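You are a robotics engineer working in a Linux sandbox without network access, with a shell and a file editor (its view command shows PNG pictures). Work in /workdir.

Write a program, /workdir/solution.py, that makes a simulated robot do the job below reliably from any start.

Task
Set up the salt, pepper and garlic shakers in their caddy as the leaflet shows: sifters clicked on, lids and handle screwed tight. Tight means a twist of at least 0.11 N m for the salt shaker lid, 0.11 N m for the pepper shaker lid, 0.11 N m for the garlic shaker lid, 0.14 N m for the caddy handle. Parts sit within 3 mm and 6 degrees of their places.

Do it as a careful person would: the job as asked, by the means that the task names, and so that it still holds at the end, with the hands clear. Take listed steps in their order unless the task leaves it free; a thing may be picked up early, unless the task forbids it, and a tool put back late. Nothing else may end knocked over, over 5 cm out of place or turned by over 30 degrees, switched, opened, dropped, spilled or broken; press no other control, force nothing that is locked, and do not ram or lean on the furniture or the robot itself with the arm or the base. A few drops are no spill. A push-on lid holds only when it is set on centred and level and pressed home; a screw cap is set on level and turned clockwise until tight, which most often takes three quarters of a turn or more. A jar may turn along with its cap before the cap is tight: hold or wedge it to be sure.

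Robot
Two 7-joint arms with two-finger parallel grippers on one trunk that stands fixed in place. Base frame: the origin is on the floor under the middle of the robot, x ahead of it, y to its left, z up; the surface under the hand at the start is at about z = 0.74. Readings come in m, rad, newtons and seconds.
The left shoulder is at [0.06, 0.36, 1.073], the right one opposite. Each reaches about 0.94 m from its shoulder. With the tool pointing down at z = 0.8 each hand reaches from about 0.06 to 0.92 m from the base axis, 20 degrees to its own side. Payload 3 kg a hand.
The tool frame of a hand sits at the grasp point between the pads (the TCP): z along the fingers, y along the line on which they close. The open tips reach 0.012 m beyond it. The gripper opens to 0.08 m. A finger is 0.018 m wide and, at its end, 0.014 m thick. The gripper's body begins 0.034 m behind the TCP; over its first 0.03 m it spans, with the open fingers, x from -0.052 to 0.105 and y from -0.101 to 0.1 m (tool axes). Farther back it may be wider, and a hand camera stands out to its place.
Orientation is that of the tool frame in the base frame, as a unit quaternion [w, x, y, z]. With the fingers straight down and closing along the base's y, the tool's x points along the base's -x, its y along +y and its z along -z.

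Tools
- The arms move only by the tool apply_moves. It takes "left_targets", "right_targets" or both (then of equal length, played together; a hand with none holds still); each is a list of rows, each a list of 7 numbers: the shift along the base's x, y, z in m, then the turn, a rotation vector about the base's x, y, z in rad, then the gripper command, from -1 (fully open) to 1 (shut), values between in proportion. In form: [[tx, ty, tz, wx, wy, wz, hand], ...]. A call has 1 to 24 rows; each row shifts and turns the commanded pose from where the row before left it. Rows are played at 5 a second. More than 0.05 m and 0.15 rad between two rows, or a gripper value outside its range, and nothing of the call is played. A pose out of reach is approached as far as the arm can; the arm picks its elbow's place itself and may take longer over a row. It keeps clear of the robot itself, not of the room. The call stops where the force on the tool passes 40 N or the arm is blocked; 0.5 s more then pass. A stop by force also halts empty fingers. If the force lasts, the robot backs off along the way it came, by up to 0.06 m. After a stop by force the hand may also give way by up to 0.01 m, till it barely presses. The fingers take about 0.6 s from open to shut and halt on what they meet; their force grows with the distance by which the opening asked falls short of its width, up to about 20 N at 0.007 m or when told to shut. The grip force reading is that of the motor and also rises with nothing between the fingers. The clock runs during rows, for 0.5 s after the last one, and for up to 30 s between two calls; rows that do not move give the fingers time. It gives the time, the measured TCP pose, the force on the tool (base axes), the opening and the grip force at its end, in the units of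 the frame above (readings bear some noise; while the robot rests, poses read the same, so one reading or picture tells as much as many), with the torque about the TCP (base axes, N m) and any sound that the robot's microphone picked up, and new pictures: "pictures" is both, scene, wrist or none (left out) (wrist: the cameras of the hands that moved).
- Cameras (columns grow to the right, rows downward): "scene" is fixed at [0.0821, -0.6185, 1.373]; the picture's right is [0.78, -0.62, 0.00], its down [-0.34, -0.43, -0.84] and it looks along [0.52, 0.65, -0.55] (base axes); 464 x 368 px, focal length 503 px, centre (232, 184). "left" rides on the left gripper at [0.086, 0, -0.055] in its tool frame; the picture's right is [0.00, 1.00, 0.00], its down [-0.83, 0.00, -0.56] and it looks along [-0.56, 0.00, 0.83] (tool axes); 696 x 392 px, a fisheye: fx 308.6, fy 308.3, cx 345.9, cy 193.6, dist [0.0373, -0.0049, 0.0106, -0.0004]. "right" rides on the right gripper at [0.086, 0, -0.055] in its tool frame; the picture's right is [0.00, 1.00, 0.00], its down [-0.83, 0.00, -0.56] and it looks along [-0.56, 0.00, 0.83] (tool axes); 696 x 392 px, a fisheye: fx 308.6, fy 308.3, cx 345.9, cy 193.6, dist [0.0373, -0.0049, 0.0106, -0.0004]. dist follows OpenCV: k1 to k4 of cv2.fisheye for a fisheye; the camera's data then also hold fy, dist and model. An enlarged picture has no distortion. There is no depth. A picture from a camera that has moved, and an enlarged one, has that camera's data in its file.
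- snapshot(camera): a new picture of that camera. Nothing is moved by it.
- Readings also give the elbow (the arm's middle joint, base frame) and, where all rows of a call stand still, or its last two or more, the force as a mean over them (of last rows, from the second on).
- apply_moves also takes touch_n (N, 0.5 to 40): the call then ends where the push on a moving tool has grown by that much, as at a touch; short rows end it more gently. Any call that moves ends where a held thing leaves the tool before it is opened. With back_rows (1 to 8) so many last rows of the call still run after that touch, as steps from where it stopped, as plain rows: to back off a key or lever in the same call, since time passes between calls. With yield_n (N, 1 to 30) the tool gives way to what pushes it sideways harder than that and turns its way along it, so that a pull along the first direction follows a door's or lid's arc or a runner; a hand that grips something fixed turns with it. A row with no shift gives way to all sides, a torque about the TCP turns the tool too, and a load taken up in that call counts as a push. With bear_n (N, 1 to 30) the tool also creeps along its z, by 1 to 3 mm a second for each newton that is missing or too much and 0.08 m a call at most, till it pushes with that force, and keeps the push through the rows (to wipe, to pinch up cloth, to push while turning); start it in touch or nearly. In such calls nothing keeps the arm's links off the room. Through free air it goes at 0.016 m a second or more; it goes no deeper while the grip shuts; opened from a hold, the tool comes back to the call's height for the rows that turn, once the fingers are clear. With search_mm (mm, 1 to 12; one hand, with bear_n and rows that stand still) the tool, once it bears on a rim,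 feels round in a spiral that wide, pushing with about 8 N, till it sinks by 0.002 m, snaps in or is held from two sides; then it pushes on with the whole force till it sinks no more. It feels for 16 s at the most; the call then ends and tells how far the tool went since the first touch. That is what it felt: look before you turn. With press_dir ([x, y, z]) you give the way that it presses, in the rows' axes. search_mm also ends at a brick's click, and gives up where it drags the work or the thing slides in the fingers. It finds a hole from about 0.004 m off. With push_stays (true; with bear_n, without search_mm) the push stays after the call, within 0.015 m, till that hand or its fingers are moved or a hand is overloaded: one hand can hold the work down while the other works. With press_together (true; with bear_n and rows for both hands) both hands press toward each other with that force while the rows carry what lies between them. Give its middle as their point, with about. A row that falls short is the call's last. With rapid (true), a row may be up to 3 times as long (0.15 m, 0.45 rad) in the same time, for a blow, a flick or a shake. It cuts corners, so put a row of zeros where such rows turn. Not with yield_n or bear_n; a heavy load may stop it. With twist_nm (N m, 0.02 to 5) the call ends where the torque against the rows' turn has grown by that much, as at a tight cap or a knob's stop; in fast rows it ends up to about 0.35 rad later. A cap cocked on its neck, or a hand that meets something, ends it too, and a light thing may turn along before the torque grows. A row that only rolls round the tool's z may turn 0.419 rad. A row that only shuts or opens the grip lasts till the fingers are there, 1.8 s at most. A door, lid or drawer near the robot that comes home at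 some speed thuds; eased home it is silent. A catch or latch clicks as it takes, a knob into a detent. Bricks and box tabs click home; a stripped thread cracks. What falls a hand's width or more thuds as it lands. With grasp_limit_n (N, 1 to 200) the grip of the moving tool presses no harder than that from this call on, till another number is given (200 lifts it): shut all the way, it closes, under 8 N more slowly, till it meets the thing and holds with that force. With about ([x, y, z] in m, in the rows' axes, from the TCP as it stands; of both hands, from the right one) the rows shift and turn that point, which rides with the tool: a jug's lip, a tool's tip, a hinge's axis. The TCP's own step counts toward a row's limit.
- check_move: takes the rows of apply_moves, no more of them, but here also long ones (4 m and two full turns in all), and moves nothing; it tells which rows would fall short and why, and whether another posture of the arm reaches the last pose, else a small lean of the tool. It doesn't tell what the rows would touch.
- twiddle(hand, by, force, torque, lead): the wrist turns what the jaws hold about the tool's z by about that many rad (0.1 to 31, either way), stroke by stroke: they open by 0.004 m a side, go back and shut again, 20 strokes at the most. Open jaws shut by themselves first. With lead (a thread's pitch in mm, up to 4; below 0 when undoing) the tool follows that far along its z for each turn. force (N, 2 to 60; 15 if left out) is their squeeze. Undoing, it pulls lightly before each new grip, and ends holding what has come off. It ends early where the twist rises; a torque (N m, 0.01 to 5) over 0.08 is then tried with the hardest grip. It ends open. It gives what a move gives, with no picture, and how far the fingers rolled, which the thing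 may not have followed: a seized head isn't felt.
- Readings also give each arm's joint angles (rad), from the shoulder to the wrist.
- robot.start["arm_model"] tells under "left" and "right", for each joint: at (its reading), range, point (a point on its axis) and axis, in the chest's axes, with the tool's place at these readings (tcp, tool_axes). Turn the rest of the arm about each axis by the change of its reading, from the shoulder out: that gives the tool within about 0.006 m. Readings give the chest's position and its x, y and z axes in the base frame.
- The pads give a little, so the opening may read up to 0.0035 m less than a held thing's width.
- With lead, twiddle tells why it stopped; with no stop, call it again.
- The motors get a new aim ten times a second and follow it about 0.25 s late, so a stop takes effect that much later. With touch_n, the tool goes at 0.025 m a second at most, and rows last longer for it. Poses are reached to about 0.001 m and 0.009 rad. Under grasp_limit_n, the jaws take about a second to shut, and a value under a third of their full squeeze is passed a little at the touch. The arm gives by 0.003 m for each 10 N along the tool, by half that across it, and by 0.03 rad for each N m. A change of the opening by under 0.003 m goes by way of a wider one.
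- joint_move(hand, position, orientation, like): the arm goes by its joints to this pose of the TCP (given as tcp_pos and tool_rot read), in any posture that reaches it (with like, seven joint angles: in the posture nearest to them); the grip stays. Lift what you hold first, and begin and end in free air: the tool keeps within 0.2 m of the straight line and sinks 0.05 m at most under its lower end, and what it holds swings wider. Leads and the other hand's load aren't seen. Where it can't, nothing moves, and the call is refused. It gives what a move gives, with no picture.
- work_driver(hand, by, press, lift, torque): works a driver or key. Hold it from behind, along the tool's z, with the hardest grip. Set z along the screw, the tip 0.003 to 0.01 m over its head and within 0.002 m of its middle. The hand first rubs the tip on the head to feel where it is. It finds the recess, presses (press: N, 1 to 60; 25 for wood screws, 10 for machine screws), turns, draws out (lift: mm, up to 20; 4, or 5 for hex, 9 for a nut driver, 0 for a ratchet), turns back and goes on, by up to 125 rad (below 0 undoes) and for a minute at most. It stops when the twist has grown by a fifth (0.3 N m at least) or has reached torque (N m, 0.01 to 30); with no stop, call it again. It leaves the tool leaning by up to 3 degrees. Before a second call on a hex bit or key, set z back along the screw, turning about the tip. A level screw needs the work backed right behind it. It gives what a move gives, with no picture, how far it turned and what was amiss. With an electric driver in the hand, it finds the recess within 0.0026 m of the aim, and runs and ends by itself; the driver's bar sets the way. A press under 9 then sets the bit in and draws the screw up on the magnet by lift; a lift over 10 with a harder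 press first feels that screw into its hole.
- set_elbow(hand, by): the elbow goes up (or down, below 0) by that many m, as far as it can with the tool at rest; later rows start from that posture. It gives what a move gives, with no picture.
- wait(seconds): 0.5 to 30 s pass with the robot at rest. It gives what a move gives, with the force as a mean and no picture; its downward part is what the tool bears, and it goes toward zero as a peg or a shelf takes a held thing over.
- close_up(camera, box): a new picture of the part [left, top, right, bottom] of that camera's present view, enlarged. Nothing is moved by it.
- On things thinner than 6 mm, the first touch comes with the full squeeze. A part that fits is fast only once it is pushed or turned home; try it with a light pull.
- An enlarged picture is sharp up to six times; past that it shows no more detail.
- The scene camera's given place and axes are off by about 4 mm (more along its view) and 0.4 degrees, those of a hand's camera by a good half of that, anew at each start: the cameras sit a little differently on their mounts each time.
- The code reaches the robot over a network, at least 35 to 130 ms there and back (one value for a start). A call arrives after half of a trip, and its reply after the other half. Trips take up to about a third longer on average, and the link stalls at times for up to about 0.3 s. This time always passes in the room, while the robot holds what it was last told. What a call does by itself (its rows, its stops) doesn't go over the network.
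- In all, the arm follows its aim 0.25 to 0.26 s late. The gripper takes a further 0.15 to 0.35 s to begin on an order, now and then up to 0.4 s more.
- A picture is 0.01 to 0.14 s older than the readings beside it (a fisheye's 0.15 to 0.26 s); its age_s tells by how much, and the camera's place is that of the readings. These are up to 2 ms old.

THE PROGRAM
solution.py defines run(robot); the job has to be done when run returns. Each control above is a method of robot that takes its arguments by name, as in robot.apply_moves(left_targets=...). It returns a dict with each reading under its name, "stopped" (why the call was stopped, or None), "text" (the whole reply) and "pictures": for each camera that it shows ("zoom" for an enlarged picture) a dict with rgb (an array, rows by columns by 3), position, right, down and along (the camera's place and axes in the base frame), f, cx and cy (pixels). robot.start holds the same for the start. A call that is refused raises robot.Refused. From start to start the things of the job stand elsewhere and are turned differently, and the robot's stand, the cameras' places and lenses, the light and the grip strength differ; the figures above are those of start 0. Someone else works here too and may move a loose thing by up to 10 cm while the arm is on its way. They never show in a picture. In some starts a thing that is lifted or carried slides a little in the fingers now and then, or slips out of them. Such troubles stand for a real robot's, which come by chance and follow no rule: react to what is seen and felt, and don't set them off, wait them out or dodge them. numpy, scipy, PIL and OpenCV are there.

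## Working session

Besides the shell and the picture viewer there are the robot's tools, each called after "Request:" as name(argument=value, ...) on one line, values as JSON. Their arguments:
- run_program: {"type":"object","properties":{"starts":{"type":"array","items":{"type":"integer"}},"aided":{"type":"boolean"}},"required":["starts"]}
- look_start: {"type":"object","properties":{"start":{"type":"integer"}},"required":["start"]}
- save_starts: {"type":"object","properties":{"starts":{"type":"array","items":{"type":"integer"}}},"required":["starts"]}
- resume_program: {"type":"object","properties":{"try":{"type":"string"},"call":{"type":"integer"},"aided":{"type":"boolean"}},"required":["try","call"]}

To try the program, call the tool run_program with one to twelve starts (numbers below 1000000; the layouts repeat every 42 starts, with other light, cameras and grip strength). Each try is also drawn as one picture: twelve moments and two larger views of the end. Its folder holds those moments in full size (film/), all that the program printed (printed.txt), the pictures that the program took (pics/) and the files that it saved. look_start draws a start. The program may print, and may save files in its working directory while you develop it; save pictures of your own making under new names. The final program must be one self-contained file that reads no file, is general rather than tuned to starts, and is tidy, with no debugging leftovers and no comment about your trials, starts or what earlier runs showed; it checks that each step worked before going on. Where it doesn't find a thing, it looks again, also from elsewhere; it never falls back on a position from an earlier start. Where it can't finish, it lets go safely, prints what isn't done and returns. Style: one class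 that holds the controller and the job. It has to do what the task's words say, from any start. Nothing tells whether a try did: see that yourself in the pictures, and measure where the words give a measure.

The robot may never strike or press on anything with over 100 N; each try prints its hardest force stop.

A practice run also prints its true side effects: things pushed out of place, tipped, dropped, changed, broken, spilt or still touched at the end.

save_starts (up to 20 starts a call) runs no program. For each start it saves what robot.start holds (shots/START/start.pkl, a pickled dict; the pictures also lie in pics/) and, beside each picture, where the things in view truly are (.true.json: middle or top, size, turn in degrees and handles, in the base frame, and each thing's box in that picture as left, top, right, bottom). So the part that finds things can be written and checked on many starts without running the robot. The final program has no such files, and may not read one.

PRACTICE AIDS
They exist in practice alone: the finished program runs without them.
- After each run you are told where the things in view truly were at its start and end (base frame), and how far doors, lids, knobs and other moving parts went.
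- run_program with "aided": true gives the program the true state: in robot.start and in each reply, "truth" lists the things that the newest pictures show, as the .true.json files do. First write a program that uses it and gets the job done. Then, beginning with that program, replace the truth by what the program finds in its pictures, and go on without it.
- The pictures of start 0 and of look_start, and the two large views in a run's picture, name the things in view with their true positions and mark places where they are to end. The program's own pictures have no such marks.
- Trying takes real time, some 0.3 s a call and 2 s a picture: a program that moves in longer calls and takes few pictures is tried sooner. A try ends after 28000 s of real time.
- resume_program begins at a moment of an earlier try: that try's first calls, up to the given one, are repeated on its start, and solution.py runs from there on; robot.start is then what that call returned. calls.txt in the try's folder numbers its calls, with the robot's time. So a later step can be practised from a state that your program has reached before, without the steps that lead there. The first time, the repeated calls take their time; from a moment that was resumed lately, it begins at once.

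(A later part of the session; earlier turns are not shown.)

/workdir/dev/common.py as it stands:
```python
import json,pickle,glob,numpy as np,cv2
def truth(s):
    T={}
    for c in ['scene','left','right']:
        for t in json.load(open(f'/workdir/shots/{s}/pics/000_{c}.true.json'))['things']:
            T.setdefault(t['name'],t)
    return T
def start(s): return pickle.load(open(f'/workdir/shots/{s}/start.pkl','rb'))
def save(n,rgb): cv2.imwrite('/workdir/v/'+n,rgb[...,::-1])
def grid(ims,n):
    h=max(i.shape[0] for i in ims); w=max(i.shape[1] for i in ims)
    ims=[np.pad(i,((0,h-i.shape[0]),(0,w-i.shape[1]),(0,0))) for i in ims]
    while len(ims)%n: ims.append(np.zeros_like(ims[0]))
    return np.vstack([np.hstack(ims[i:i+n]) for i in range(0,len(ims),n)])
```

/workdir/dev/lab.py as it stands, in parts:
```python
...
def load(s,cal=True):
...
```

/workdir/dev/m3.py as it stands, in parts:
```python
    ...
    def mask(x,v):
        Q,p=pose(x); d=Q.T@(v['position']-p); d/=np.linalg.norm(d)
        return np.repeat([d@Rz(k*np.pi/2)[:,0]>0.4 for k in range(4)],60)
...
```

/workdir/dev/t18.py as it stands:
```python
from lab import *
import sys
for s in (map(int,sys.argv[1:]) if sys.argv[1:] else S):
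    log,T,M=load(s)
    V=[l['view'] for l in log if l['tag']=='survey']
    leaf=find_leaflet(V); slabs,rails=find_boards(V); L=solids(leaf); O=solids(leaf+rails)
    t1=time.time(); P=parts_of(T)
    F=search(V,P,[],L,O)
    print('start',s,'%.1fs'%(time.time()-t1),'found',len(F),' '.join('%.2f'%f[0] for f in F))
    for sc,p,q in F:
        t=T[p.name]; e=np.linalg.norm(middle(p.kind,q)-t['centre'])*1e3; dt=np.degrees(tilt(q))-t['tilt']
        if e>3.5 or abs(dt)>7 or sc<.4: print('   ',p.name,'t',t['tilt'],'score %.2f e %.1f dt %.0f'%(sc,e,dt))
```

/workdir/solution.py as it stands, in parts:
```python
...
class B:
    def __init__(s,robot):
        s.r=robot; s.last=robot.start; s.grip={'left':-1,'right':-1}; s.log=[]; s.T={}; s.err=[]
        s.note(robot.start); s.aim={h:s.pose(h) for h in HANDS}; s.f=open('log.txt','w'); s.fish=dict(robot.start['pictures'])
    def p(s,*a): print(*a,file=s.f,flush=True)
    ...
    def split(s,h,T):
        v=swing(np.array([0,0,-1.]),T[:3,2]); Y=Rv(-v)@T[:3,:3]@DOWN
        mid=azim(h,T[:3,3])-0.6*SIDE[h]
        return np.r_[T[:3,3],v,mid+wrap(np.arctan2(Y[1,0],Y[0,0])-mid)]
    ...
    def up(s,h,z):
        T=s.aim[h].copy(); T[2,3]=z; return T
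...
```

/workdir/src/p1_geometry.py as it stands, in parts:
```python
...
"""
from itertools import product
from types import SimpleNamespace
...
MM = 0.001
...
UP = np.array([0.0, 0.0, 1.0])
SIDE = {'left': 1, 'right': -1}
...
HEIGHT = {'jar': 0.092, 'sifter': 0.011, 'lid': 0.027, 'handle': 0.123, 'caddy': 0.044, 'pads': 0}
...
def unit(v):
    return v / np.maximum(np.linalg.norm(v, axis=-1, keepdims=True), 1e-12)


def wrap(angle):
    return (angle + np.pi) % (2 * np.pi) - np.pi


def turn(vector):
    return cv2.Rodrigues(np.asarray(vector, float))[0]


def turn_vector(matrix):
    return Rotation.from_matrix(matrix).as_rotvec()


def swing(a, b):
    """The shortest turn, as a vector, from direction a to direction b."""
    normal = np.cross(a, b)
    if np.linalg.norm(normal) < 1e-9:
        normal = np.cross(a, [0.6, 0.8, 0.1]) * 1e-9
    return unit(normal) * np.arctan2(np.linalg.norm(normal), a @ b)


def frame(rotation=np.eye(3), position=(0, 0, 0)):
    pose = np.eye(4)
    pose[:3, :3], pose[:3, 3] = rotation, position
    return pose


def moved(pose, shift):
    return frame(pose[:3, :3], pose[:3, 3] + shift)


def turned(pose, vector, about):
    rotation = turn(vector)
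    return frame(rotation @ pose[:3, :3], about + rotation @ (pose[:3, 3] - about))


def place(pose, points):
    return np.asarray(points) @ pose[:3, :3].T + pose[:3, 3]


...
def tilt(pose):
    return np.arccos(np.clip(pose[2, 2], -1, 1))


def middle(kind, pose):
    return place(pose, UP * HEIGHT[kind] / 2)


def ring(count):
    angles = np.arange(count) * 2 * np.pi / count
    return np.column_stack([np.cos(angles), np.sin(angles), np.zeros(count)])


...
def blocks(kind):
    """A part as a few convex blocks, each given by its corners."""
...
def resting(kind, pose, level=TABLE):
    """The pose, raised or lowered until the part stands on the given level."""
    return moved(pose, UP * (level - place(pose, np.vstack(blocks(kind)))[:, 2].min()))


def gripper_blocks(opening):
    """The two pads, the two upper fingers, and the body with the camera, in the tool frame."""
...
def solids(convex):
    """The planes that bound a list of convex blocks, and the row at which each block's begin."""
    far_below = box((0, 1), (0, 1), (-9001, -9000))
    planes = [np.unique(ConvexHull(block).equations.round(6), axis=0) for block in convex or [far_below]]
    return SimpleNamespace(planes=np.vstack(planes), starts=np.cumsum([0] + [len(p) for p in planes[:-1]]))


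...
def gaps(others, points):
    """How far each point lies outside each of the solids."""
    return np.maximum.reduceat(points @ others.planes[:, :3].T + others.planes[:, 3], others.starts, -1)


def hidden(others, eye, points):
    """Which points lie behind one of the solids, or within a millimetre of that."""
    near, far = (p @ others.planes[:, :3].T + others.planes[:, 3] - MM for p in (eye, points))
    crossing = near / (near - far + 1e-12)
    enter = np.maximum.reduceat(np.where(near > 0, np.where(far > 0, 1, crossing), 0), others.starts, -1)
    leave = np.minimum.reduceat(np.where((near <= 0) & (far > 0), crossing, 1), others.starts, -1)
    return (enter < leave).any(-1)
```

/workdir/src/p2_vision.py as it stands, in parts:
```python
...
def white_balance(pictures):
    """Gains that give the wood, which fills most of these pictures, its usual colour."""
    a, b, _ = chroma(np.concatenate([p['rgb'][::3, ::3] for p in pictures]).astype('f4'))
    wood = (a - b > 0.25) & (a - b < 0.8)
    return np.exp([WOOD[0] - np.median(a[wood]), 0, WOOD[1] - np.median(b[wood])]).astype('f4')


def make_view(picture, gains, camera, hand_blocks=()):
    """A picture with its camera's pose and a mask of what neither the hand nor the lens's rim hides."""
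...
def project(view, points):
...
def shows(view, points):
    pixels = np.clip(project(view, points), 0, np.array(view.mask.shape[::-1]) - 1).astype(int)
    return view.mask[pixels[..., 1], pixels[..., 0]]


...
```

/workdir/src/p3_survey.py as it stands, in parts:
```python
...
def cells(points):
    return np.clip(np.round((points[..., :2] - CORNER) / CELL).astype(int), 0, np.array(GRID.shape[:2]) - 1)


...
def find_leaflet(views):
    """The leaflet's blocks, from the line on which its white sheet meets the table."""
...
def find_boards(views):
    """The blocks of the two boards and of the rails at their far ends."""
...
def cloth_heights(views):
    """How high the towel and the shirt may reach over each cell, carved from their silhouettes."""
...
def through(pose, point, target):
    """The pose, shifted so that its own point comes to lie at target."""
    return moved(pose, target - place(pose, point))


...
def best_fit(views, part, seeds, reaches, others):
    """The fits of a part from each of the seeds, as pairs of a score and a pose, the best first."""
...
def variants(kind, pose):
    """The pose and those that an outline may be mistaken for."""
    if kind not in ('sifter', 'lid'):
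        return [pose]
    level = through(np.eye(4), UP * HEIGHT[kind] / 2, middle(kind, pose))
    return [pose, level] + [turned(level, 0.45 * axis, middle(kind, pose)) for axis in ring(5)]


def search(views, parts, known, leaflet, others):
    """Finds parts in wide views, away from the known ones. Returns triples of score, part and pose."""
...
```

```bash
cd /workdir && cat > src/p4_arm.py <<'E'


# ---------------------------------------------------------------- the arms

DOWN = np.diag([-1.0, 1.0, -1.0])
REACH = 0.712


def tool(position, yaw=0.0, lean=0.0):
    """A tool pose. At yaw 0 the camera is on the robot's side; a positive lean lifts it."""
    return frame(turn(UP * yaw) @ DOWN @ turn([0, lean, 0]), position)


def leaning(pose):
    return np.pi - tilt(pose)


def backed(pose, distance):
    return moved(pose, -distance * pose[:3, 2])


def raised(pose, z):
    return moved(pose, UP * max(z - pose[2, 3], 0))


def shoulder(hand):
    return np.array([0.06, 0.36 * SIDE[hand], 1.073])


def wrist(hand, pose):
    """The wrist's centre, which sits off the tool's axis on the side of the shoulder."""
    on_axis = place(pose, -0.207 * UP)
    toward = shoulder(hand) - on_axis
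    return on_axis + 0.088 * unit(toward - pose[:3, 2] * (toward @ pose[:3, 2]))


def stretch(hand, pose):
    return np.linalg.norm(wrist(hand, pose) - shoulder(hand))


def posture(hand, pose):
    """A tool pose as its position, its lean and its twist from the middle of the last joint's range."""
    lean = swing(-UP, pose[:3, 2])
    upright = turn(-lean) @ pose[:3, :3] @ DOWN
    return np.r_[pose[:3, 3], lean, wrap(np.arctan2(upright[1, 0], upright[0, 0]) - middle_yaw(hand, pose[:3, 3]))]


def middle_yaw(hand, position):
    x, y, _ = position - shoulder(hand)
    return np.arctan2(y, x) - SIDE[hand] * np.pi / 4


def path(hand, start, goal, step):
    """Poses a row apart, from start to goal, that stay within the arm's reach and twist."""
    a, b = posture(hand, start), posture(hand, goal)
    yaws = [p[6] + middle_yaw(hand, p[:3]) for p in (a, b)]
    a[6], b[6] = yaws
    count = int(np.ceil(max(np.linalg.norm((b - a)[:3]) / step, np.linalg.norm((b - a)[3:]) / 0.13, 1e-6)))
    poses = []
    for p in np.linspace(a, b, count + 1)[1:]:
        pose = frame(turn(p[3:6]) @ turn(UP * p[6]) @ DOWN, p[:3])
        excess = max(stretch(hand, pose) - REACH - 0.003, 0)
        poses.append(moved(pose, excess * unit((shoulder(hand) - p[:3]) * [1, 1, 0])))
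    return poses


def skin(block, spacing):
    """Points on the faces of a block with eight corners."""
    corners = block.reshape(2, 2, 2, 3)
    sizes = [np.linalg.norm(block[k] - block[0]) for k in (4, 2, 1)]
    steps = np.array(list(product(*(np.linspace(0, 1, int(size / spacing) + 2) for size in sizes))))
    steps = steps[(steps % 1 == 0).any(1)]
    return np.einsum('na,nb,nc,abcd->nd', *np.stack([1 - steps.T, steps.T], -1), corners)


@cache
def hand_points(opening):
    """Points on the hand, those on the pads first."""
    spacings = (8, 8, 12, 12, 17, 15, 15, 20, 40)
    return np.vstack([skin(block, spacing * MM) for block, spacing in zip(gripper_blocks(opening), spacings)])


PAD_POINTS = 2 * len(skin(gripper_blocks(0)[0], 8 * MM))
WRIST_POINTS = 0.075 * np.vstack([-UP, *(ring(12) * np.cos(a) - UP * np.sin(a) for a in (0, 0.45, 0.9))])


def grasp_heights(kind, lean):
    """Where along a part's axis it may be grasped at this lean to that axis, each with a cost."""
    tips = np.sign(np.cos(lean)) * (12.5 * abs(np.cos(lean)) + 9 * abs(np.sin(lean)))
    if kind == 'jar':
        return [(0.065, 0)] if np.cos(lean) > 0.8 else [(0.065, 0), (0.046, 0), (0.028, 0.3)]
    if kind == 'handle':
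        return [(0.1085, 0)] if np.cos(lean) > 0.5 else [(0.1085, 0.5), (0.06, 0)]
    if abs(np.cos(lean)) < 0.4:
        return [(HEIGHT[kind] / 2, 0)]
    clear = {'sifter': 2, 'lid': 5}[kind] * np.sign(np.cos(lean))
    return [((tips + clear) * MM + HEIGHT[kind] * (np.cos(lean) < 0), 0)]
E
sed -i 's/^from itertools import product/from functools import cache\nfrom itertools import product/' src/p1_geometry.py
cat runs/007_start24/printed.txt | cut -c1-260 | head -70; ls runs/007_start24 runs/007_start24/pics | head -30; head -20 runs/007_start24/calls.txt
```

```text
wall 1797950588.6637955
[3.5] over: p [0.4707, 0.0804, 0.8803] F [-0.2, 0.0, -0.8] M [-0.03, 0.0, 0.05] open 0.08 0.1 | None [] [('salt shaker', [0.473, 0.08, 0.786], 48.0, 0)]
[4.2] zero: p [0.4709, 0.0806, 0.8804] F [0.1, 0.2, -0.3] M [0.0, -0.03, 0.01] open 0.08 0.0 | None [] []
[0.001, 0.358, 0.934, 0.001]
[5.0] zero: p [0.4709, 0.0806, 0.8804] F [0.4, 0.2, -0.3] M [-0.02, 0.0, 0.01] open 0.08 0.0 | None [] []
[0.001, 0.358, 0.934, 0.001]
[5.7] dx 0.0005: p [0.4721, 0.0806, 0.8805] F [0.5, 0.1, 0.2] M [0.0, -0.01, -0.01] open 0.08 0.1 | None [] []
[6.4] dx 0.0005: p [0.4732, 0.0809, 0.8792] F [-0.8, -0.1, 1.7] M [-0.01, -0.02, -0.04] open 0.08 0.1 | None [] []
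[7.2] dx -0.001: p [0.4719, 0.0802, 0.8803] F [-0.4, -0.2, 0.0] M [-0.03, -0.04, 0.0] open 0.08 0.1 | None [] []
[7.9] dx 0.002: p [0.4741, 0.0801, 0.88] F [0.3, 0.7, -0.4] M [0.03, 0.0, 0.01] open 0.08 0.0 | None [] []
[9.3] down: p [0.4744, 0.0785, 0.805] F [0.3, 0.1, -0.6] M [0.01, 0.02, 0.01] open 0.08 0.0 | None [] [('salt shaker', [0.473, 0.08, 0.786], 48.0, 0)]
[11.1] shut: p [0.4742, 0.0789, 0.8049] F [-0.1, -0.2, 0.0] M [-0.03, -0.02, 0.0] open 0.0457 43.9 | None [] [('salt shaker', [0.472, 0.08, 0.786], 48.0, 0)]
[12.0] lift: p [0.4741, 0.0803, 0.8721] F [-0.8, 0.2, -3.0] M [0.0, 0.01, -0.05] open 0.0457 43.9 | None [] [('salt shaker', [0.473, 0.082, 0.853], 48.0, 0)]
[14.0] over pocket: p [0.6197, 0.0966, 0.8697] F [1.5, 0.0, -1.4] M [0.0, -0.03, 0.01] open 0.0457 44.0 | None [] [('salt shaker', [0.62, 0.099, 0.851], 0.0, 0)]
[14.8] near: p [0.6189, 0.0967, 0.8504] F [0.2, -0.3, -1.0] M [0.0, 0.01, 0.02] open 0.0457 44.2 | None [] [('salt shaker', [0.619, 0.099, 0.832], 0.0, 0)]
stopped stopped in row 9 (left hand): the force on the tool changed by as much as was asked; the commanded pose now lies on the row's line, as far along as the tool got
[17.1] in: p [0.6199, 0.096, 0.8158] F [0.8, -2.8, 0.6] M [-0.08, -0.03, 0.07] open 0.0457 43.8 | stopped in row 9 (left hand): the force on the tool changed by as much as was asked; the commanded pose now lies on the row's line, as far along as the tool got [
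[18.3] open: p [0.6195, 0.0986, 0.8153] F [-0.7, 0.3, 0.1] M [-0.02, -0.03, -0.02] open 0.0598 0.0 | None [] [('salt shaker', [0.62, 0.098, 0.797], -1.0, 0)]
[19.5] up: p [0.6191, 0.0978, 0.9028] F [0.3, 0.1, 0.7] M [-0.06, 0.0, -0.03] open 0.0598 0.0 | None [] [('salt shaker', [0.62, 0.098, 0.797], -1.0, 0)]
stopped stopped in row 9 (right hand): the force on the tool changed by as much as was asked; the commanded pose now lies on the row's line, as far along as the tool got
[30.0] table touch: p [0.505, -0.0409, 0.7525] F [0.4, 0.2, -0.5] M [0.03, -0.04, -0.01] open 0.0601 0.1 | stopped in row 9 (right hand): the force on the tool changed by as much as was asked; the commanded pose now lies on the row's line, as far along as the 
[30.7] back: p [0.5045, -0.0408, 0.7544] F [0.2, -0.9, 0.3] M [0.01, 0.02, -0.02] open 0.0601 0.0 | None [] []
[32.6] shut: p [0.5045, -0.0407, 0.7545] F [-0.1, -0.2, 0.4] M [-0.04, -0.02, 0.0] open 0.0336 43.8 | None [] [('salt sifter', [0.505, -0.041, 0.745], 101.0, 0)]
[36.1] over: p [0.6201, 0.0977, 0.8587] F [-0.1, -0.8, -0.9] M [0.02, -0.01, 0.01] open 0.0336 43.5 | None [] [('salt sifter', [0.62, 0.098, 0.85], 101.0, 0), ('salt shaker', [0.62, 0.098, 0.797], -1.0, 0)]
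stopped stopped in row 7 (right hand): the force on the tool changed by as much as was asked; the commanded pose now lies on the row's line, as far along as the tool got
[38.1] touch: p [0.6192, 0.099, 0.8497] F [2.3, -2.3, -0.9] M [-0.09, -0.11, -0.02] open 0.0336 44.2 | stopped in row 7 (right hand): the force on the tool changed by as much as was asked; the commanded pose now lies on the row's line, as far along as the tool
[39.2] press: p [0.6191, 0.099, 0.8497] F [1.2, -3.0, 3.9] M [-0.1, 0.01, 0.04] open 0.0336 43.7 | None [] [('salt sifter', [0.619, 0.099, 0.841], 100.0, 1), ('salt shaker', [0.62, 0.099, 0.797], 0.0, 1)]
[40.4] press: p [0.6195, 0.0988, 0.8495] F [0.5, -3.4, 7.7] M [-0.04, 0.06, 0.0] open 0.0336 43.7 | None [] [('salt sifter', [0.62, 0.099, 0.84], 101.0, 0), ('salt shaker', [0.62, 0.098, 0.797], 0.0, 0)]
[41.5] press: p [0.6196, 0.0986, 0.8494] F [0.3, -3.6, 10.3] M [-0.06, 0.07, 0.02] open 0.0336 44.0 | None [] [('salt sifter', [0.62, 0.099, 0.84], 100.0, 0), ('salt shaker', [0.62, 0.098, 0.797], 0.0, 0)]
[42.6] press: p [0.6199, 0.099, 0.8496] F [-2.9, -7.8, 15.3] M [-0.18, 0.09, 0.01] open 0.0342 43.7 | None [] [('salt sifter', [0.62, 0.099, 0.84], 100.0, 0), ('salt shaker', [0.62, 0.099, 0.797], 0.0, 0)]
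[43.8] press: p [0.6199, 0.099, 0.8496] F [-1.4, -7.6, 17.8] M [-0.18, 0.14, 0.06] open 0.0342 43.5 | None [] [('salt sifter', [0.62, 0.099, 0.84], 100.0, 0), ('salt shaker', [0.62, 0.099, 0.797], 0.0, 0)]
[45.5] open: p [0.6206, 0.0994, 0.8495] F [0.6, 0.9, -0.2] M [0.01, -0.01, 0.02] open 0.0597 0.1 | None [] [('salt sifter', [0.62, 0.098, 0.84], 101.0, 0)]
[46.5] up: p [0.617, 0.0963, 0.8802] F [0.1, 0.3, -0.5] M [0.04, 0.02, -0.03] open 0.0597 0.1 | None [] [('salt sifter', [0.62, 0.098, 0.84], 101.0, 0), ('salt shaker', [0.62, 0.098, 0.797], 0.0, 0)]
[55.0] shut: p [0.6229, -0.2824, 0.7671] F [-0.4, 0.9, -0.6] M [-0.03, -0.01, 0.02] open 0.0415 43.4 | None [] [('salt shaker lid', [0.623, -0.282, 0.763], 1.0, 1)]
[59.6] over: p [0.6199, 0.0988, 0.8672] F [-0.2, 0.4, 0.6] M [-0.03, -0.01, 0.02] open 0.0415 43.8 | None [] [('salt shaker lid', [0.619, 0.099, 0.862], 1.0, 0), ('salt shaker', [0.62, 0.098, 0.797], 0.0, 0)]
stopped stopped in row 10 (right hand): the force on the tool changed by as much as was asked; the commanded pose now lies on the row's line, as far along as the tool got
[62.2] touch: p [0.6211, 0.0979, 0.8452] F [0.4, 0.8, 1.0] M [0.03, 0.04, -0.03] open 0.0415 43.6 | stopped in row 10 (right hand): the force on the tool changed by as much as was asked; the commanded pose now lies on the row's line, as far along as the tool g
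[114.0] twiddle: p [0.621, 0.0972, 0.8412] F [-0.7, 0.2, -0.3] M [0.01, -0.02, 0.01] open 0.0643 0.0 | the twist at the wrist rose to the torque asked for ['fingers rolled: 9.198', 'strokes: 5', 'stopped: the twist at the wrist rose to the torque asked for'] [
[0.0, -0.431, 0.903, 0.002]
[115.5] up: p [0.6206, 0.0981, 0.8999] F [-0.5, 0.1, 0.2] M [-0.02, 0.01, 0.02] open 0.0603 0.0 | None [] [('salt shaker lid', [0.621, 0.097, 0.836], -176.0, 0), ('salt shaker', [0.621, 0.097, 0.797], 1.0, 0)]
[122.6] shut: p [0.7599, -0.224, 0.8586] F [-0.2, 0.2, 0.5] M [-0.03, -0.03, 0.0] open 0.0291 43.9 | None [] [('caddy handle', [0.759, -0.224, 0.811], 25.0, 0)]
[126.5] over: p [0.6787, 0.0249, 0.903] F [0.2, 0.9, -1.5] M [0.02, 0.02, 0.02] open 0.0291 44.0 | None [] [('caddy handle', [0.678, 0.025, 0.855], 25.0, 0)]
stopped stopped in row 10 (right hand): the force on the tool changed by as much as was asked; the commanded pose now lies on the row's line, as far along as the tool got
[129.0] touch: p [0.6818, 0.0255, 0.8832] F [0.5, 0.2, -0.1] M [-0.01, -0.04, 0.01] open 0.0291 43.6 | stopped in row 10 (right hand): the force on the tool changed by as much as was asked; the commanded pose now lies on the row's line, as far along as the too
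[195.2] twiddle: p [0.681, 0.0251, 0.8808] F [0.8, -0.2, 0.4] M [-0.02, 0.01, 0.0] open 0.0454 0.1 | None ['fingers rolled: 17.104', 'strokes: 6'] [('caddy handle', [0.681, 0.025, 0.832], 125.0, 0), ('iron caddy', [0.63, 0.025, 0.762], -90.0, 0)]
[0.001, 0.653, 0.758, -0.006]
[221.9] twiddle: p [0.6805, 0.0247, 0.8803] F [-0.7, -0.5, -0.5] M [0.03, 0.04, -0.01] open 0.0454 0.2 | the twist at the wrist rose to the torque asked for ['fingers rolled: 1.536', 'strokes: 3', 'stopped: the twist at the wrist rose to the torque asked for']
[-0.003, -0.433, 0.901, 0.0]
[222.8] up: p [0.6784, 0.0264, 0.9388] F [-0.1, 0.9, -0.8] M [0.0, 0.0, 0.03] open 0.0604 0.0 | None [] [('caddy handle', [0.681, 0.025, 0.832], 27.0, 0), ('iron caddy', [0.63, 0.025, 0.762], -90.0, 0)]
real 257.08365201950073 1797950845.7474492
runs/007_start24:
calls.txt
film
film.png
log.pkl
pics
printed.txt
solution.py

runs/007_start24/pics:
000_left.json
000_left.png
000_right.json
000_right.png
000_scene.json
000_scene.png
010_zoom.json
010_zoom.png
016_zoom.json
016_zoom.png
022_zoom.json
022_zoom.png
026_zoom.json
026_zoom.png
036_zoom.json
036_zoom.png
047_zoom.json
047_zoom.png
051_zoom.json
051_zoom.png
1 1.5 s apply_moves
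2 3.5 s apply_moves
3 4.2 s apply_moves
4 5.0 s apply_moves
5 5.7 s apply_moves
6 6.4 s apply_moves
7 7.2 s apply_moves
8 7.9 s apply_moves
9 8.0 s close_up
10 9.3 s apply_moves
11 11.1 s apply_moves
12 12.0 s apply_moves
13 14.0 s apply_moves
14 14.0 s close_up
15 14.8 s apply_moves
16 17.1 s apply_moves
17 18.3 s apply_moves
18 19.5 s apply_moves
19 19.5 s close_up
20 22.5 s apply_moves
```

```bash
cd /workdir && cat > src/p5_job.py <<'E'


# ---------------------------------------------------------------- the job

OPEN, SHUT = 0.08, 0.0
CRUISE = TABLE + 0.155      # the hand and its load cross the table above this height
WIDTH = {'jar': 0.046, 'sifter': 0.035, 'lid': 0.043, 'handle': 0.030}
OVERLAP = {'jar': 0.0285, 'sifter': 0.0085, 'lid': 0.018, 'handle': 0.010}   # of a part with its seat
THREAD = {'lid': SimpleNamespace(lead=3.0, travel=0.0044, torque=0.2),
          'handle': SimpleNamespace(lead=1.25, travel=0.0035, torque=0.24)}
# Where the left hand looks over the table from, as x, y, z, yaw and lean; the right hand mirrors it.
LOOKOUTS = [[(0.42, 0.32, 1.05, 0, 0.2), (0.62, 0.35, 1.04, -1.1, 0.15), (0.62, 0.19, 1.03, 0.5, 0.3)],
            [(0.70, 0.22, 1.0, 0, -0.1), (0.45, 0.19, 1.0, 1.2, 0.1), (0.32, 0.19, 1.05, -0.5, -0.2)]]
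PARKED = (0.40, 0.52, 1.05, 0, 0)
CLOSE_REACHES = (4, 3, 2, 1.2, 0.8, 0.5, 0.4)


def own_side(hand, x, y, z, yaw, lean):
    return tool((x, y * SIDE[hand], z), yaw * SIDE[hand], lean)


def differ(a, b):
    """The distance and the angle between two poses."""
    return np.linalg.norm(a[:3, 3] - b[:3, 3]), np.linalg.norm(turn_vector(a[:3, :3].T @ b[:3, :3]))


def spins(kind, pose):
    """The poses that look the same as this one."""
    count = 4 if kind == 'jar' else 24
    return [pose @ frame(turn(UP * k * 2 * np.pi / count)) for k in range(count)]


def squared(kind, pose):
    """The pose of a round part, spun until its y is level."""
    if kind == 'jar':
        return pose
    return pose @ frame(turn(UP * np.arctan2(pose[2, 1], pose[2, 0])))


def levelled(pose, about):
    return turned(pose, swing(pose[:3, 2], UP), about)


class Job:
    """The controller and the job. A step that goes wrong raises RuntimeError and is tried anew."""

    def __init__(self, robot):
        self.robot = robot
        self.readings = robot.start
        self.grip = dict.fromkeys(SIDE, OPEN)
        self.cameras = {}
        self.slabs, self.rails, self.leaflet, self.cloth = [], [], [], None
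        self.held = None
        self.shunned = []
        self.caddy = self.part('caddy', 'caddy')
        jars = [self.part(f'{spice} shaker', 'jar', COLOUR[spice], self.caddy, POCKET[spice]) for spice in SPICES]
        sifters = [self.part(f'{spice} sifter', 'sifter', jar.colour, jar, UP * 0.0835)
                   for spice, jar in zip(SPICES, jars)]
        lids = [self.part(f'{spice} shaker lid', 'lid', jar.colour, jar, UP * 0.0762)
                for spice, jar in zip(SPICES, jars)]
        handle = self.part('caddy handle', 'handle', DARK, self.caddy, STUD + UP * THREAD['handle'].travel)
        self.steps = jars + sifters + lids + [handle]
        self.parts = [self.caddy] + self.steps

    @staticmethod
    def part(name, kind, colour=DARK, base=None, seat=None):
        return SimpleNamespace(name=name, kind=kind, colour=colour, base=base, seat=seat,
                               pose=None, lost=True, mounted=False, fast=False)

    # ------------------------------------------------------------ moving

    def tcp(self, hand):
        w, *xyz = self.readings[f'{hand}_tool_rot']
        return frame(Rotation.from_quat([*xyz, w]).as_matrix(), self.readings[f'{hand}_tcp_pos'])

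    def opening(self, hand):
        return self.readings[f'{hand}_opening']

    def note(self, reply):
        """Takes in a reply's readings and follows what is held."""
        self.readings = reply
        if self.held:
            hand, part = self.held.hand, self.held.part
            part.pose = self.tcp(hand) @ self.held.pose
            if self.opening(hand) < 0.008 or 'left the' in (reply['stopped'] or ''):
                self.held, part.lost = None, True
                raise RuntimeError(f'the {part.name} slipped out of the fingers')
        return reply

    def move(self, ways, step=0.04, rest=0, **options):
        """Takes each hand through its list of poses. Returns why the move stopped early, or None."""
        rows = {}
        for hand, way in ways.items():
            poses = [self.tcp(hand)]
            for goal in way:
                poses += path(hand, poses[-1], goal, step)
            rows[hand] = [[*(b[:3, 3] - a[:3, 3]), *turn_vector(b[:3, :3] @ a[:3, :3].T)]
                          for a, b in zip(poses, poses[1:])]
        count = max(map(len, rows.values())) + rest
        targets = {f'{hand}_targets': [[*map(float, row), 1 - 2 * self.grip[hand] / OPEN]
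                                       for row in own + [[0] * 6] * (count - len(own))]
                   for hand, own in rows.items()}
        for first in range(0, count, 24):
            batch = {name: own[first:first + 24] for name, own in targets.items()}
            stopped = self.note(self.robot.apply_moves(**batch, **options))['stopped']
            if stopped:
                return stopped
        return None

    def go(self, hand, *way, **options):
        """A move that has to arrive."""
        stopped = self.move({hand: way}, **options)
        distance, angle = differ(self.tcp(hand), way[-1])
        if stopped or distance > 0.02 or angle > 0.06:
            self.shunned.append((hand, way[-1]))
            raise RuntimeError(f'the {hand} hand did not arrive: {stopped}')

    def set_grip(self, hand, opening):
        self.grip[hand] = opening
        self.move({hand: []}, rest=1)

    def cruising(self, hand, *poses):
        """The height of the TCP at which the hand and its load, turned as in any of poses, clear everything."""
        points = np.vstack(gripper_blocks(OPEN))
        if self.held and self.held.hand == hand:
            points = np.vstack([points, place(self.held.pose, np.vstack(blocks(self.held.part.kind)))])
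        return CRUISE - min((points @ pose[2, :3]).min() for pose in poses)

    def way_to(self, hand, goal):
        """Poses that lead up and across to the goal, raised to the cruising height."""
        start = self.tcp(hand)
        z = self.cruising(hand, start, *path(hand, start, goal, 1))
        return [raised(start, z), raised(goal, z), raised(goal, self.cruising(hand, goal))]

    def come_over(self, hand, goal):
        """Brings a hand to rest above a pose, with the other one out of its way."""
        other = next(name for name in SIDE if name != hand)
        parked = own_side(other, *PARKED)
        if differ(self.tcp(other), parked)[0] > 0.03:
            self.move({other: self.way_to(other, parked)})
        self.go(hand, *self.way_to(hand, goal), rest=2)

    # ------------------------------------------------------------ looking

    def view(self, hand, picture):
        tcp, camera = self.tcp(hand), self.cameras[hand]
        fingers = [place(tcp, block) for block in gripper_blocks(self.opening(hand))[:5]]
        return make_view(picture, camera.gains, tcp @ camera.mount, fingers)

    def wide_view(self, hand):
        return self.view(hand, self.robot.snapshot(camera=hand)['pictures'][hand])

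    def close_view(self, hand, *parts):
        lens = self.cameras[hand].lens
        lens.pose = self.tcp(hand) @ self.cameras[hand].mount
        pixels = project(lens, np.vstack([block for part in parts for block in self.blocks_of(part)]))
        size = np.array(lens.mask.shape[::-1])
        half = int(np.clip(np.ptp(pixels, axis=0).max() / 2 + 15, 50, size[1] / 2 - 1))
        centre = np.clip((pixels.min(0) + pixels.max(0)) / 2, half, size - half).astype(int)
        reply = self.robot.close_up(camera=hand, box=[*map(int, centre - half), *map(int, centre + half)])
        return self.view(hand, reply['pictures']['zoom'])

    def calibrate(self, hand, pictures):
        """Finds a camera's colour cast from the wood, and its mount from the open fingers' pads."""
        gains = white_balance(pictures)
        views = [make_view(picture, gains, MOUNT) for picture in pictures]
        pads, support = fit(views, 'pads', DARK, np.eye(4), (5, 4, 3, 2, 1, 0.7, 0.5, 0.5), spread=[0.002] * 6)
        mount = np.linalg.inv(pads) @ MOUNT if support > 0.4 else MOUNT
        self.cameras[hand] = SimpleNamespace(gains=gains, mount=mount, lens=views[0])

    def survey(self, lookouts):
        """Looks over the table with both hands and finds all loose things."""
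        self.grip = dict.fromkeys(SIDE, OPEN)
        shots = []
        for lookout in lookouts:
            self.move({hand: self.way_to(hand, own_side(hand, *lookout)) for hand in SIDE}, rest=3)
            shots += [(hand, self.readings, self.robot.snapshot(camera=hand)['pictures'][hand]) for hand in SIDE]
        for hand in SIDE.keys() - self.cameras.keys():
            self.calibrate(hand, [picture for name, _, picture in shots if name == hand])
        views = []
        for hand, self.readings, picture in shots:
            views.append(self.view(hand, picture))
        if self.cloth is None:
            self.leaflet = find_leaflet(views)
            self.slabs, self.rails = find_boards(views)
            self.cloth = cloth_heights(views)
        self.find(views, [part for part in self.parts if not part.mounted], 0.3)

    def find(self, views, parts, least):
        """Seeks parts in wide views, and takes what is found with more than the least support."""
        placed = [part for part in self.parts if not part.lost and not any(self.rests_on(part, p) for p in parts)]
        known = [block for part in placed for block in self.blocks_of(part)]
        others = solids(self.leaflet + self.rails + known)
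        for support, part, pose in search(views, parts, known, solids(self.leaflet), others):
            if support > least:
                self.update(part, pose)

    def glance(self, hand):
        """Checks the loose things in a hand's wide view, and follows those that have moved."""
        view = self.wide_view(hand)
        doubtful = []
        for part in self.parts:
            if part.mounted or (self.held and self.held.part is part):
                continue
            if part.lost or (shows(view, middle(part.kind, part.pose)) and fit(
                    [view], part.kind, part.colour, part.pose, (3, 2, 1.5), self.hiding(part))[1] < 0.25):
                doubtful.append(part)
        if doubtful:
            self.find([view], doubtful, 0.42)

    def inspect(self, part, views):
        """Measures a loose part in close views."""
        support, pose = best_fit(views, part, variants(part.kind, part.pose), (8, 6, *CLOSE_REACHES),
                                 self.hiding(part))[0]
        if support < 0.35:
            part.lost = True
            raise RuntimeError(f'the {part.name} is not where it was')
        self.update(part, pose)

    def measure(self, part, view):
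        """Measures the caddy, or a shaker in it, in a close view."""
        spread = LEVEL if part is self.caddy else (0.003, 0.003, 0.002, 0.004, 0.004, 0.1)
        start = levelled(part.pose, middle(part.kind, part.pose))
        pose, support = fit([view], part.kind, part.colour, start, CLOSE_REACHES, self.hiding(part), spread)
        if support < 0.3:
            self.caddy.lost = True
            raise RuntimeError(f'the {part.name} is not where it was')
        self.update(part, pose)

    def measure_held(self):
        """Measures how the held part sits in the fingers."""
        hand, part = self.held.hand, self.held.part
        view, tcp = self.close_view(hand, part), self.tcp(hand)
        spread = (0.005, 0.002, 0.005, 0.05, 0.2, 0.05)
        seeds = [turned(part.pose, tcp[:3, 1] * angle, tcp[:3, 3]) for angle in (0, -0.2, 0.2)]
        pose, support = max((fit([view], part.kind, part.colour, seed, (8, 6, *CLOSE_REACHES), spread=spread,
                                 axes=tcp[:3, :3]) for seed in seeds), key=lambda result: result[1])
        if support < 0.3:
            raise RuntimeError(f'the {part.name} is not seen in the fingers')
        part.pose, self.held.pose = pose, np.linalg.inv(tcp) @ pose

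    # ------------------------------------------------------------ what is where

    def rests_on(self, part, base):
        return part is base or (part.mounted and self.rests_on(part.base, base))

    def update(self, base, pose):
        """Gives a part a new pose; what is mounted on it goes along."""
        for part in self.parts:
            if part is not base and self.rests_on(part, base):
                part.pose = pose @ np.linalg.inv(base.pose) @ part.pose
        base.pose, base.lost = pose, False

    @staticmethod
    def blocks_of(part):
        return [] if part.pose is None else [place(part.pose, block) for block in blocks(part.kind)]

    def around(self, part):
        """The blocks of everything but this part, the boards and the table."""
        return self.leaflet + self.rails + [block for other in self.parts if other is not part
                                            for block in self.blocks_of(other)]

    def hiding(self, part):
        return solids(self.around(part))

    def seat(self, part):
        """The pose of a part that has been set on its base, but not yet screwed."""
        position = place(part.base.pose, part.seat)
        return frame(levelled(part.base.pose, position)[:3, :3], position)

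    def misfit(self, part):
        """How far a part is beside its seat, how far above it, and how much it leans."""
        offset = middle(part.kind, part.pose) - middle(part.kind, self.seat(part))
        return np.hypot(*offset[:2]), offset[2], tilt(part.pose)

    # ------------------------------------------------------------ planning

    def room(self, part, near):
        """The solids near a point. Those that the fingers have to come close to count for less."""
        floor = [box((0, 2000), (-1000, 1000), (0, TABLE / MM))] + self.slabs
        if not self.held and np.linalg.norm(near - middle(part.kind, part.pose)) < 0.001:
            floor += self.blocks_of(part)
        things = self.leaflet + [block for block in self.around(part)
                                 if np.linalg.norm(block.mean(0)[:2] - near[:2]) < 0.36]
        room = solids(floor + things)
        room.margins = np.array([0.0015] * len(floor) + [0.005] * len(things))
        return room

    def cost(self, hand, poses, opening, room):
        """How bad a hand's poses are: near the arm's limits, near things, in cloth, or tried in vain."""
        lean, twist = leaning(poses[0]), abs(posture(hand, poses[0])[6])
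        spans = [stretch(hand, pose) for pose in poses]
        if lean > 0.95 or twist > 2.6 - 0.8 * lean or max(spans) > REACH or min(spans) < 0.27:
            return np.inf
        points = np.array([np.vstack([place(pose, hand_points(opening)), wrist(hand, pose) + WRIST_POINTS])
                           for pose in poses])
        gap = gaps(room, points).min((0, 1))
        rows, columns = np.moveaxis(cells(points), -1, 0)
        sunk = np.where(self.cloth[rows, columns] > TABLE, self.cloth[rows, columns] - points[..., 2], 0).clip(0)
        vain = sum(name == hand and np.less(differ(raised(pose, 2), raised(poses[0], 2)), (0.06, 0.4)).all()
                   for name, pose in self.shunned)
        return (4 * np.exp(-gap.clip(0) / room.margins).sum() + 4000 * (-gap).clip(0).sum()
                + 200 * sunk[:, :PAD_POINTS].max() + 150 * sunk.max() + 3 * vain + 0.1 * twist + lean ** 2
                + np.interp(max(spans), [0.27, 0.4, 0.6, 0.69, REACH], [2, 0, 0, 0.4, 1.5]))

    def grasp_cost(self, hand, part, pose, grasp, room):
        """The cost of a grasp (the tool's pose in the part's frame), with that of a blocked view."""
        tcp = pose @ grasp
        cost = self.cost(hand, [backed(tcp, d) for d in (0, 0.025, 0.07)], self.jaws(part), room)
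        if np.isfinite(cost):
            eye = place(backed(tcp, 0.07), MOUNT[:3, 3])
            cost += 4 * hidden(room.hiding, eye, place(pose, np.vstack(blocks(part.kind)))).mean()
        return cost

    @staticmethod
    def jaws(part):
        return WIDTH[part.kind] + 0.011

    def best_release(self, hand, part, grasp, goals):
        """The cost and the tool pose for putting a part down at the best of goals, with this grasp."""
        options = [(extra + self.cost(hand, [pose @ grasp], self.jaws(part), room), pose @ grasp)
                   for extra, room, poses in goals for pose in poses]
        return min(options, key=lambda option: option[0], default=(np.inf, None))

    def seat_goals(self, part):
        seat = self.seat(part)
        return [(0, self.room(part, seat[:3, 3]), spins(part.kind, seat))]

    def free_spots(self, part, radius):
        """A few places on the bare table, far from other things and near the caddy."""
        spots = box(np.arange(380, 760, 20), np.arange(-460, 461, 20), [TABLE / MM])
        bare = cv2.distanceTransform((self.cloth <= TABLE).astype('u1'), cv2.DIST_L2, 3) * CELL
        free = np.minimum(gaps(solids(self.slabs + self.around(part)), spots + UP * 0.004).min(1),
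                          bare[tuple(cells(spots).T)])
        merit = free.clip(0, 0.1) - 0.1 * np.linalg.norm(spots - self.caddy.pose[:3, 3], axis=1)
        chosen = []
        for k in np.argsort(-merit):
            if free[k] > radius and all(np.linalg.norm(spots[k] - spot) > 0.09 for spot in chosen):
                chosen.append(spots[k])
        return chosen[:5]

    def standing_goals(self, part):
        return [(0, self.room(part, spot), spins('lid', frame(position=spot))[::2])
                for spot in self.free_spots(part, 0.045)]

    def lying_goals(self, part):
        """Places to lay a part down at, each with the cost of the grasp that would stand it up there."""
        goals = []
        lying = squared(part.kind, part.pose)
        lying = turned(lying, swing(lying[:3, 2], unit(lying[:3, 2] * [1, 1, 0])), lying[:3, 3])
        upward = max(spins(part.kind, lying), key=lambda pose: pose[2, 0])
        lying = turned(lying, swing(upward[:3, 0], UP), lying[:3, 3])
        for spot in self.free_spots(part, HEIGHT[part.kind] / 2 + 0.015):
            room = self.room(part, spot)
            room.hiding = self.hiding(part)
            for heading in np.arange(8) * np.pi / 4:
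                pose = frame(turn(UP * heading)) @ lying
                pose = resting(part.kind, through(pose, UP * HEIGHT[part.kind] / 2, spot))
                grasp = tool(UP * grasp_heights(part.kind, 0.9)[0][0], 0, -0.9)
                grasps = [np.linalg.inv(pose) @ option @ grasp for option in spins(part.kind, pose)]
                extra = min(self.grasp_cost(hand, part, pose, option, room) for hand in SIDE for option in grasps)
                goals += [(extra, room, [pose])] * bool(extra < 8)
        return goals

    def plan(self, part):
        """The best hand and grasp for a loose part, and the method that gives the goals to take it to."""
        part.pose = squared(part.kind, part.pose)
        room = self.room(part, middle(part.kind, part.pose))
        room.hiding = self.hiding(part)
        leans = sorted(np.radians(np.arange(-172.5, 181, 7.5)), key=abs)
        routes = [(0, self.seat_goals), (4, self.standing_goals)]
        if abs(part.pose[2, 2]) < 0.7:
            routes.append((9, self.lying_goals))
        best, picks = (np.inf, None, None, None), {}
        for detour, route in routes:
            goals = route(part) if detour < best[0] else []
            for lean, hand in product(leans if goals else [], SIDE):
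                bias = detour + (0.5 + (5 if route == self.seat_goals else 1) * min(lean ** 2, 1)) * (lean != 0)
                for height, extra in grasp_heights(part.kind, lean) if bias < best[0] else []:
                    if (lean, hand, height) not in picks:
                        picks[lean, hand, height] = sorted(
                            ((self.grasp_cost(hand, part, part.pose, spin @ tool(UP * height, 0, lean), room), k)
                             for k, spin in enumerate(spins(part.kind, np.eye(4)))))
                    for cost, k in picks[lean, hand, height][:2 if route == self.lying_goals else 1]:
                        if bias + extra + cost < best[0]:
                            grasp = spins(part.kind, np.eye(4))[k] @ tool(UP * height, 0, lean)
                            total = bias + extra + cost + self.best_release(hand, part, grasp, goals)[0]
                            if total < best[0]:
                                best = (total, hand, grasp, route)
        if best[0] > 45:
            raise RuntimeError(f'there is no way to grasp the {part.name}')
        return best[1:]

    # ------------------------------------------------------------ steps

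    def pick(self, part):
        """Looks at a loose part, grasps it and lifts it. Returns the method that gives its goals."""
        hand, grasp, route = self.plan(part)
        for _ in range(4):
            self.grip[hand] = self.jaws(part)
            self.come_over(hand, backed(part.pose @ grasp, 0.07))
            before = part.pose
            self.glance(hand)
            views = [self.close_view(hand, part)]
            self.inspect(part, views)
            if np.less(differ(before, part.pose), (0.004, 0.12)).all():
                break
            hand, grasp, route = self.plan(part)
        self.go(hand, backed(part.pose @ grasp, 0.07), rest=2)
        self.inspect(part, views + [self.close_view(hand, part)])
        self.reach_for(hand, part, part.pose @ grasp)
        self.set_grip(hand, SHUT)
        if not 0.012 < self.opening(hand) < WIDTH[part.kind] + 0.003:
            self.shunned.append((hand, self.tcp(hand)))
            raise RuntimeError(f'the fingers did not close on the {part.name}')
        self.held = SimpleNamespace(hand=hand, part=part, pose=np.linalg.inv(self.tcp(hand)) @ part.pose)
        self.go(hand, moved(self.tcp(hand), UP * 0.03), step=0.015)
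        return route

    def reach_for(self, hand, part, tcp):
        """Slides the open fingers along a part until they are at tcp."""
        for way in ([backed(tcp, 0.06), backed(tcp, 0.008)], [tcp]):
            stopped = self.move({hand: way}, touch_n=5)
            if stopped and differ(self.tcp(hand), tcp)[0] > 0.003:
                self.shunned.append((hand, tcp))
                raise RuntimeError(f'the fingers met something beside the {part.name}')

    def put(self, route):
        """Takes the held part to the best of its goals and lets it go there."""
        hand, part = self.held.hand, self.held.part
        seating = route == self.seat_goals
        release = None
        for _ in range(6):
            if release is None:
                cost, release = self.best_release(hand, part, np.linalg.inv(self.held.pose), route(part))
                if cost > 30:
                    raise RuntimeError(f'there is no room to put the {part.name} down')
                goal = release @ self.held.pose
                self.come_over(hand, release)
            self.glance(hand)
            self.measure_held()
            if seating:
                self.measure(part.base, self.close_view(hand, part.base))
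                goal = min(spins(part.kind, self.seat(part)), key=lambda pose: differ(pose, goal)[1])
            corrected = goal @ np.linalg.inv(self.held.pose)
            if not np.less(differ(corrected, release), (0.012, 0.2)).all():
                release = None
            elif self.lower(hand, part, corrected, OVERLAP[part.kind] * seating):
                self.let_go()
                return
            else:
                self.go(hand, raised(self.tcp(hand), self.cruising(hand, corrected)), rest=2)
        raise RuntimeError(f'the {part.name} does not go into its place')

    def lower(self, hand, part, release, overlap):
        """Lowers the held part until it bears. Tells whether it came down all the way."""
        near = moved(release, UP * (overlap + 0.006))
        self.go(hand, raised(release, self.tcp(hand)[2, 3]), moved(near, UP * 0.01), step=0.03)
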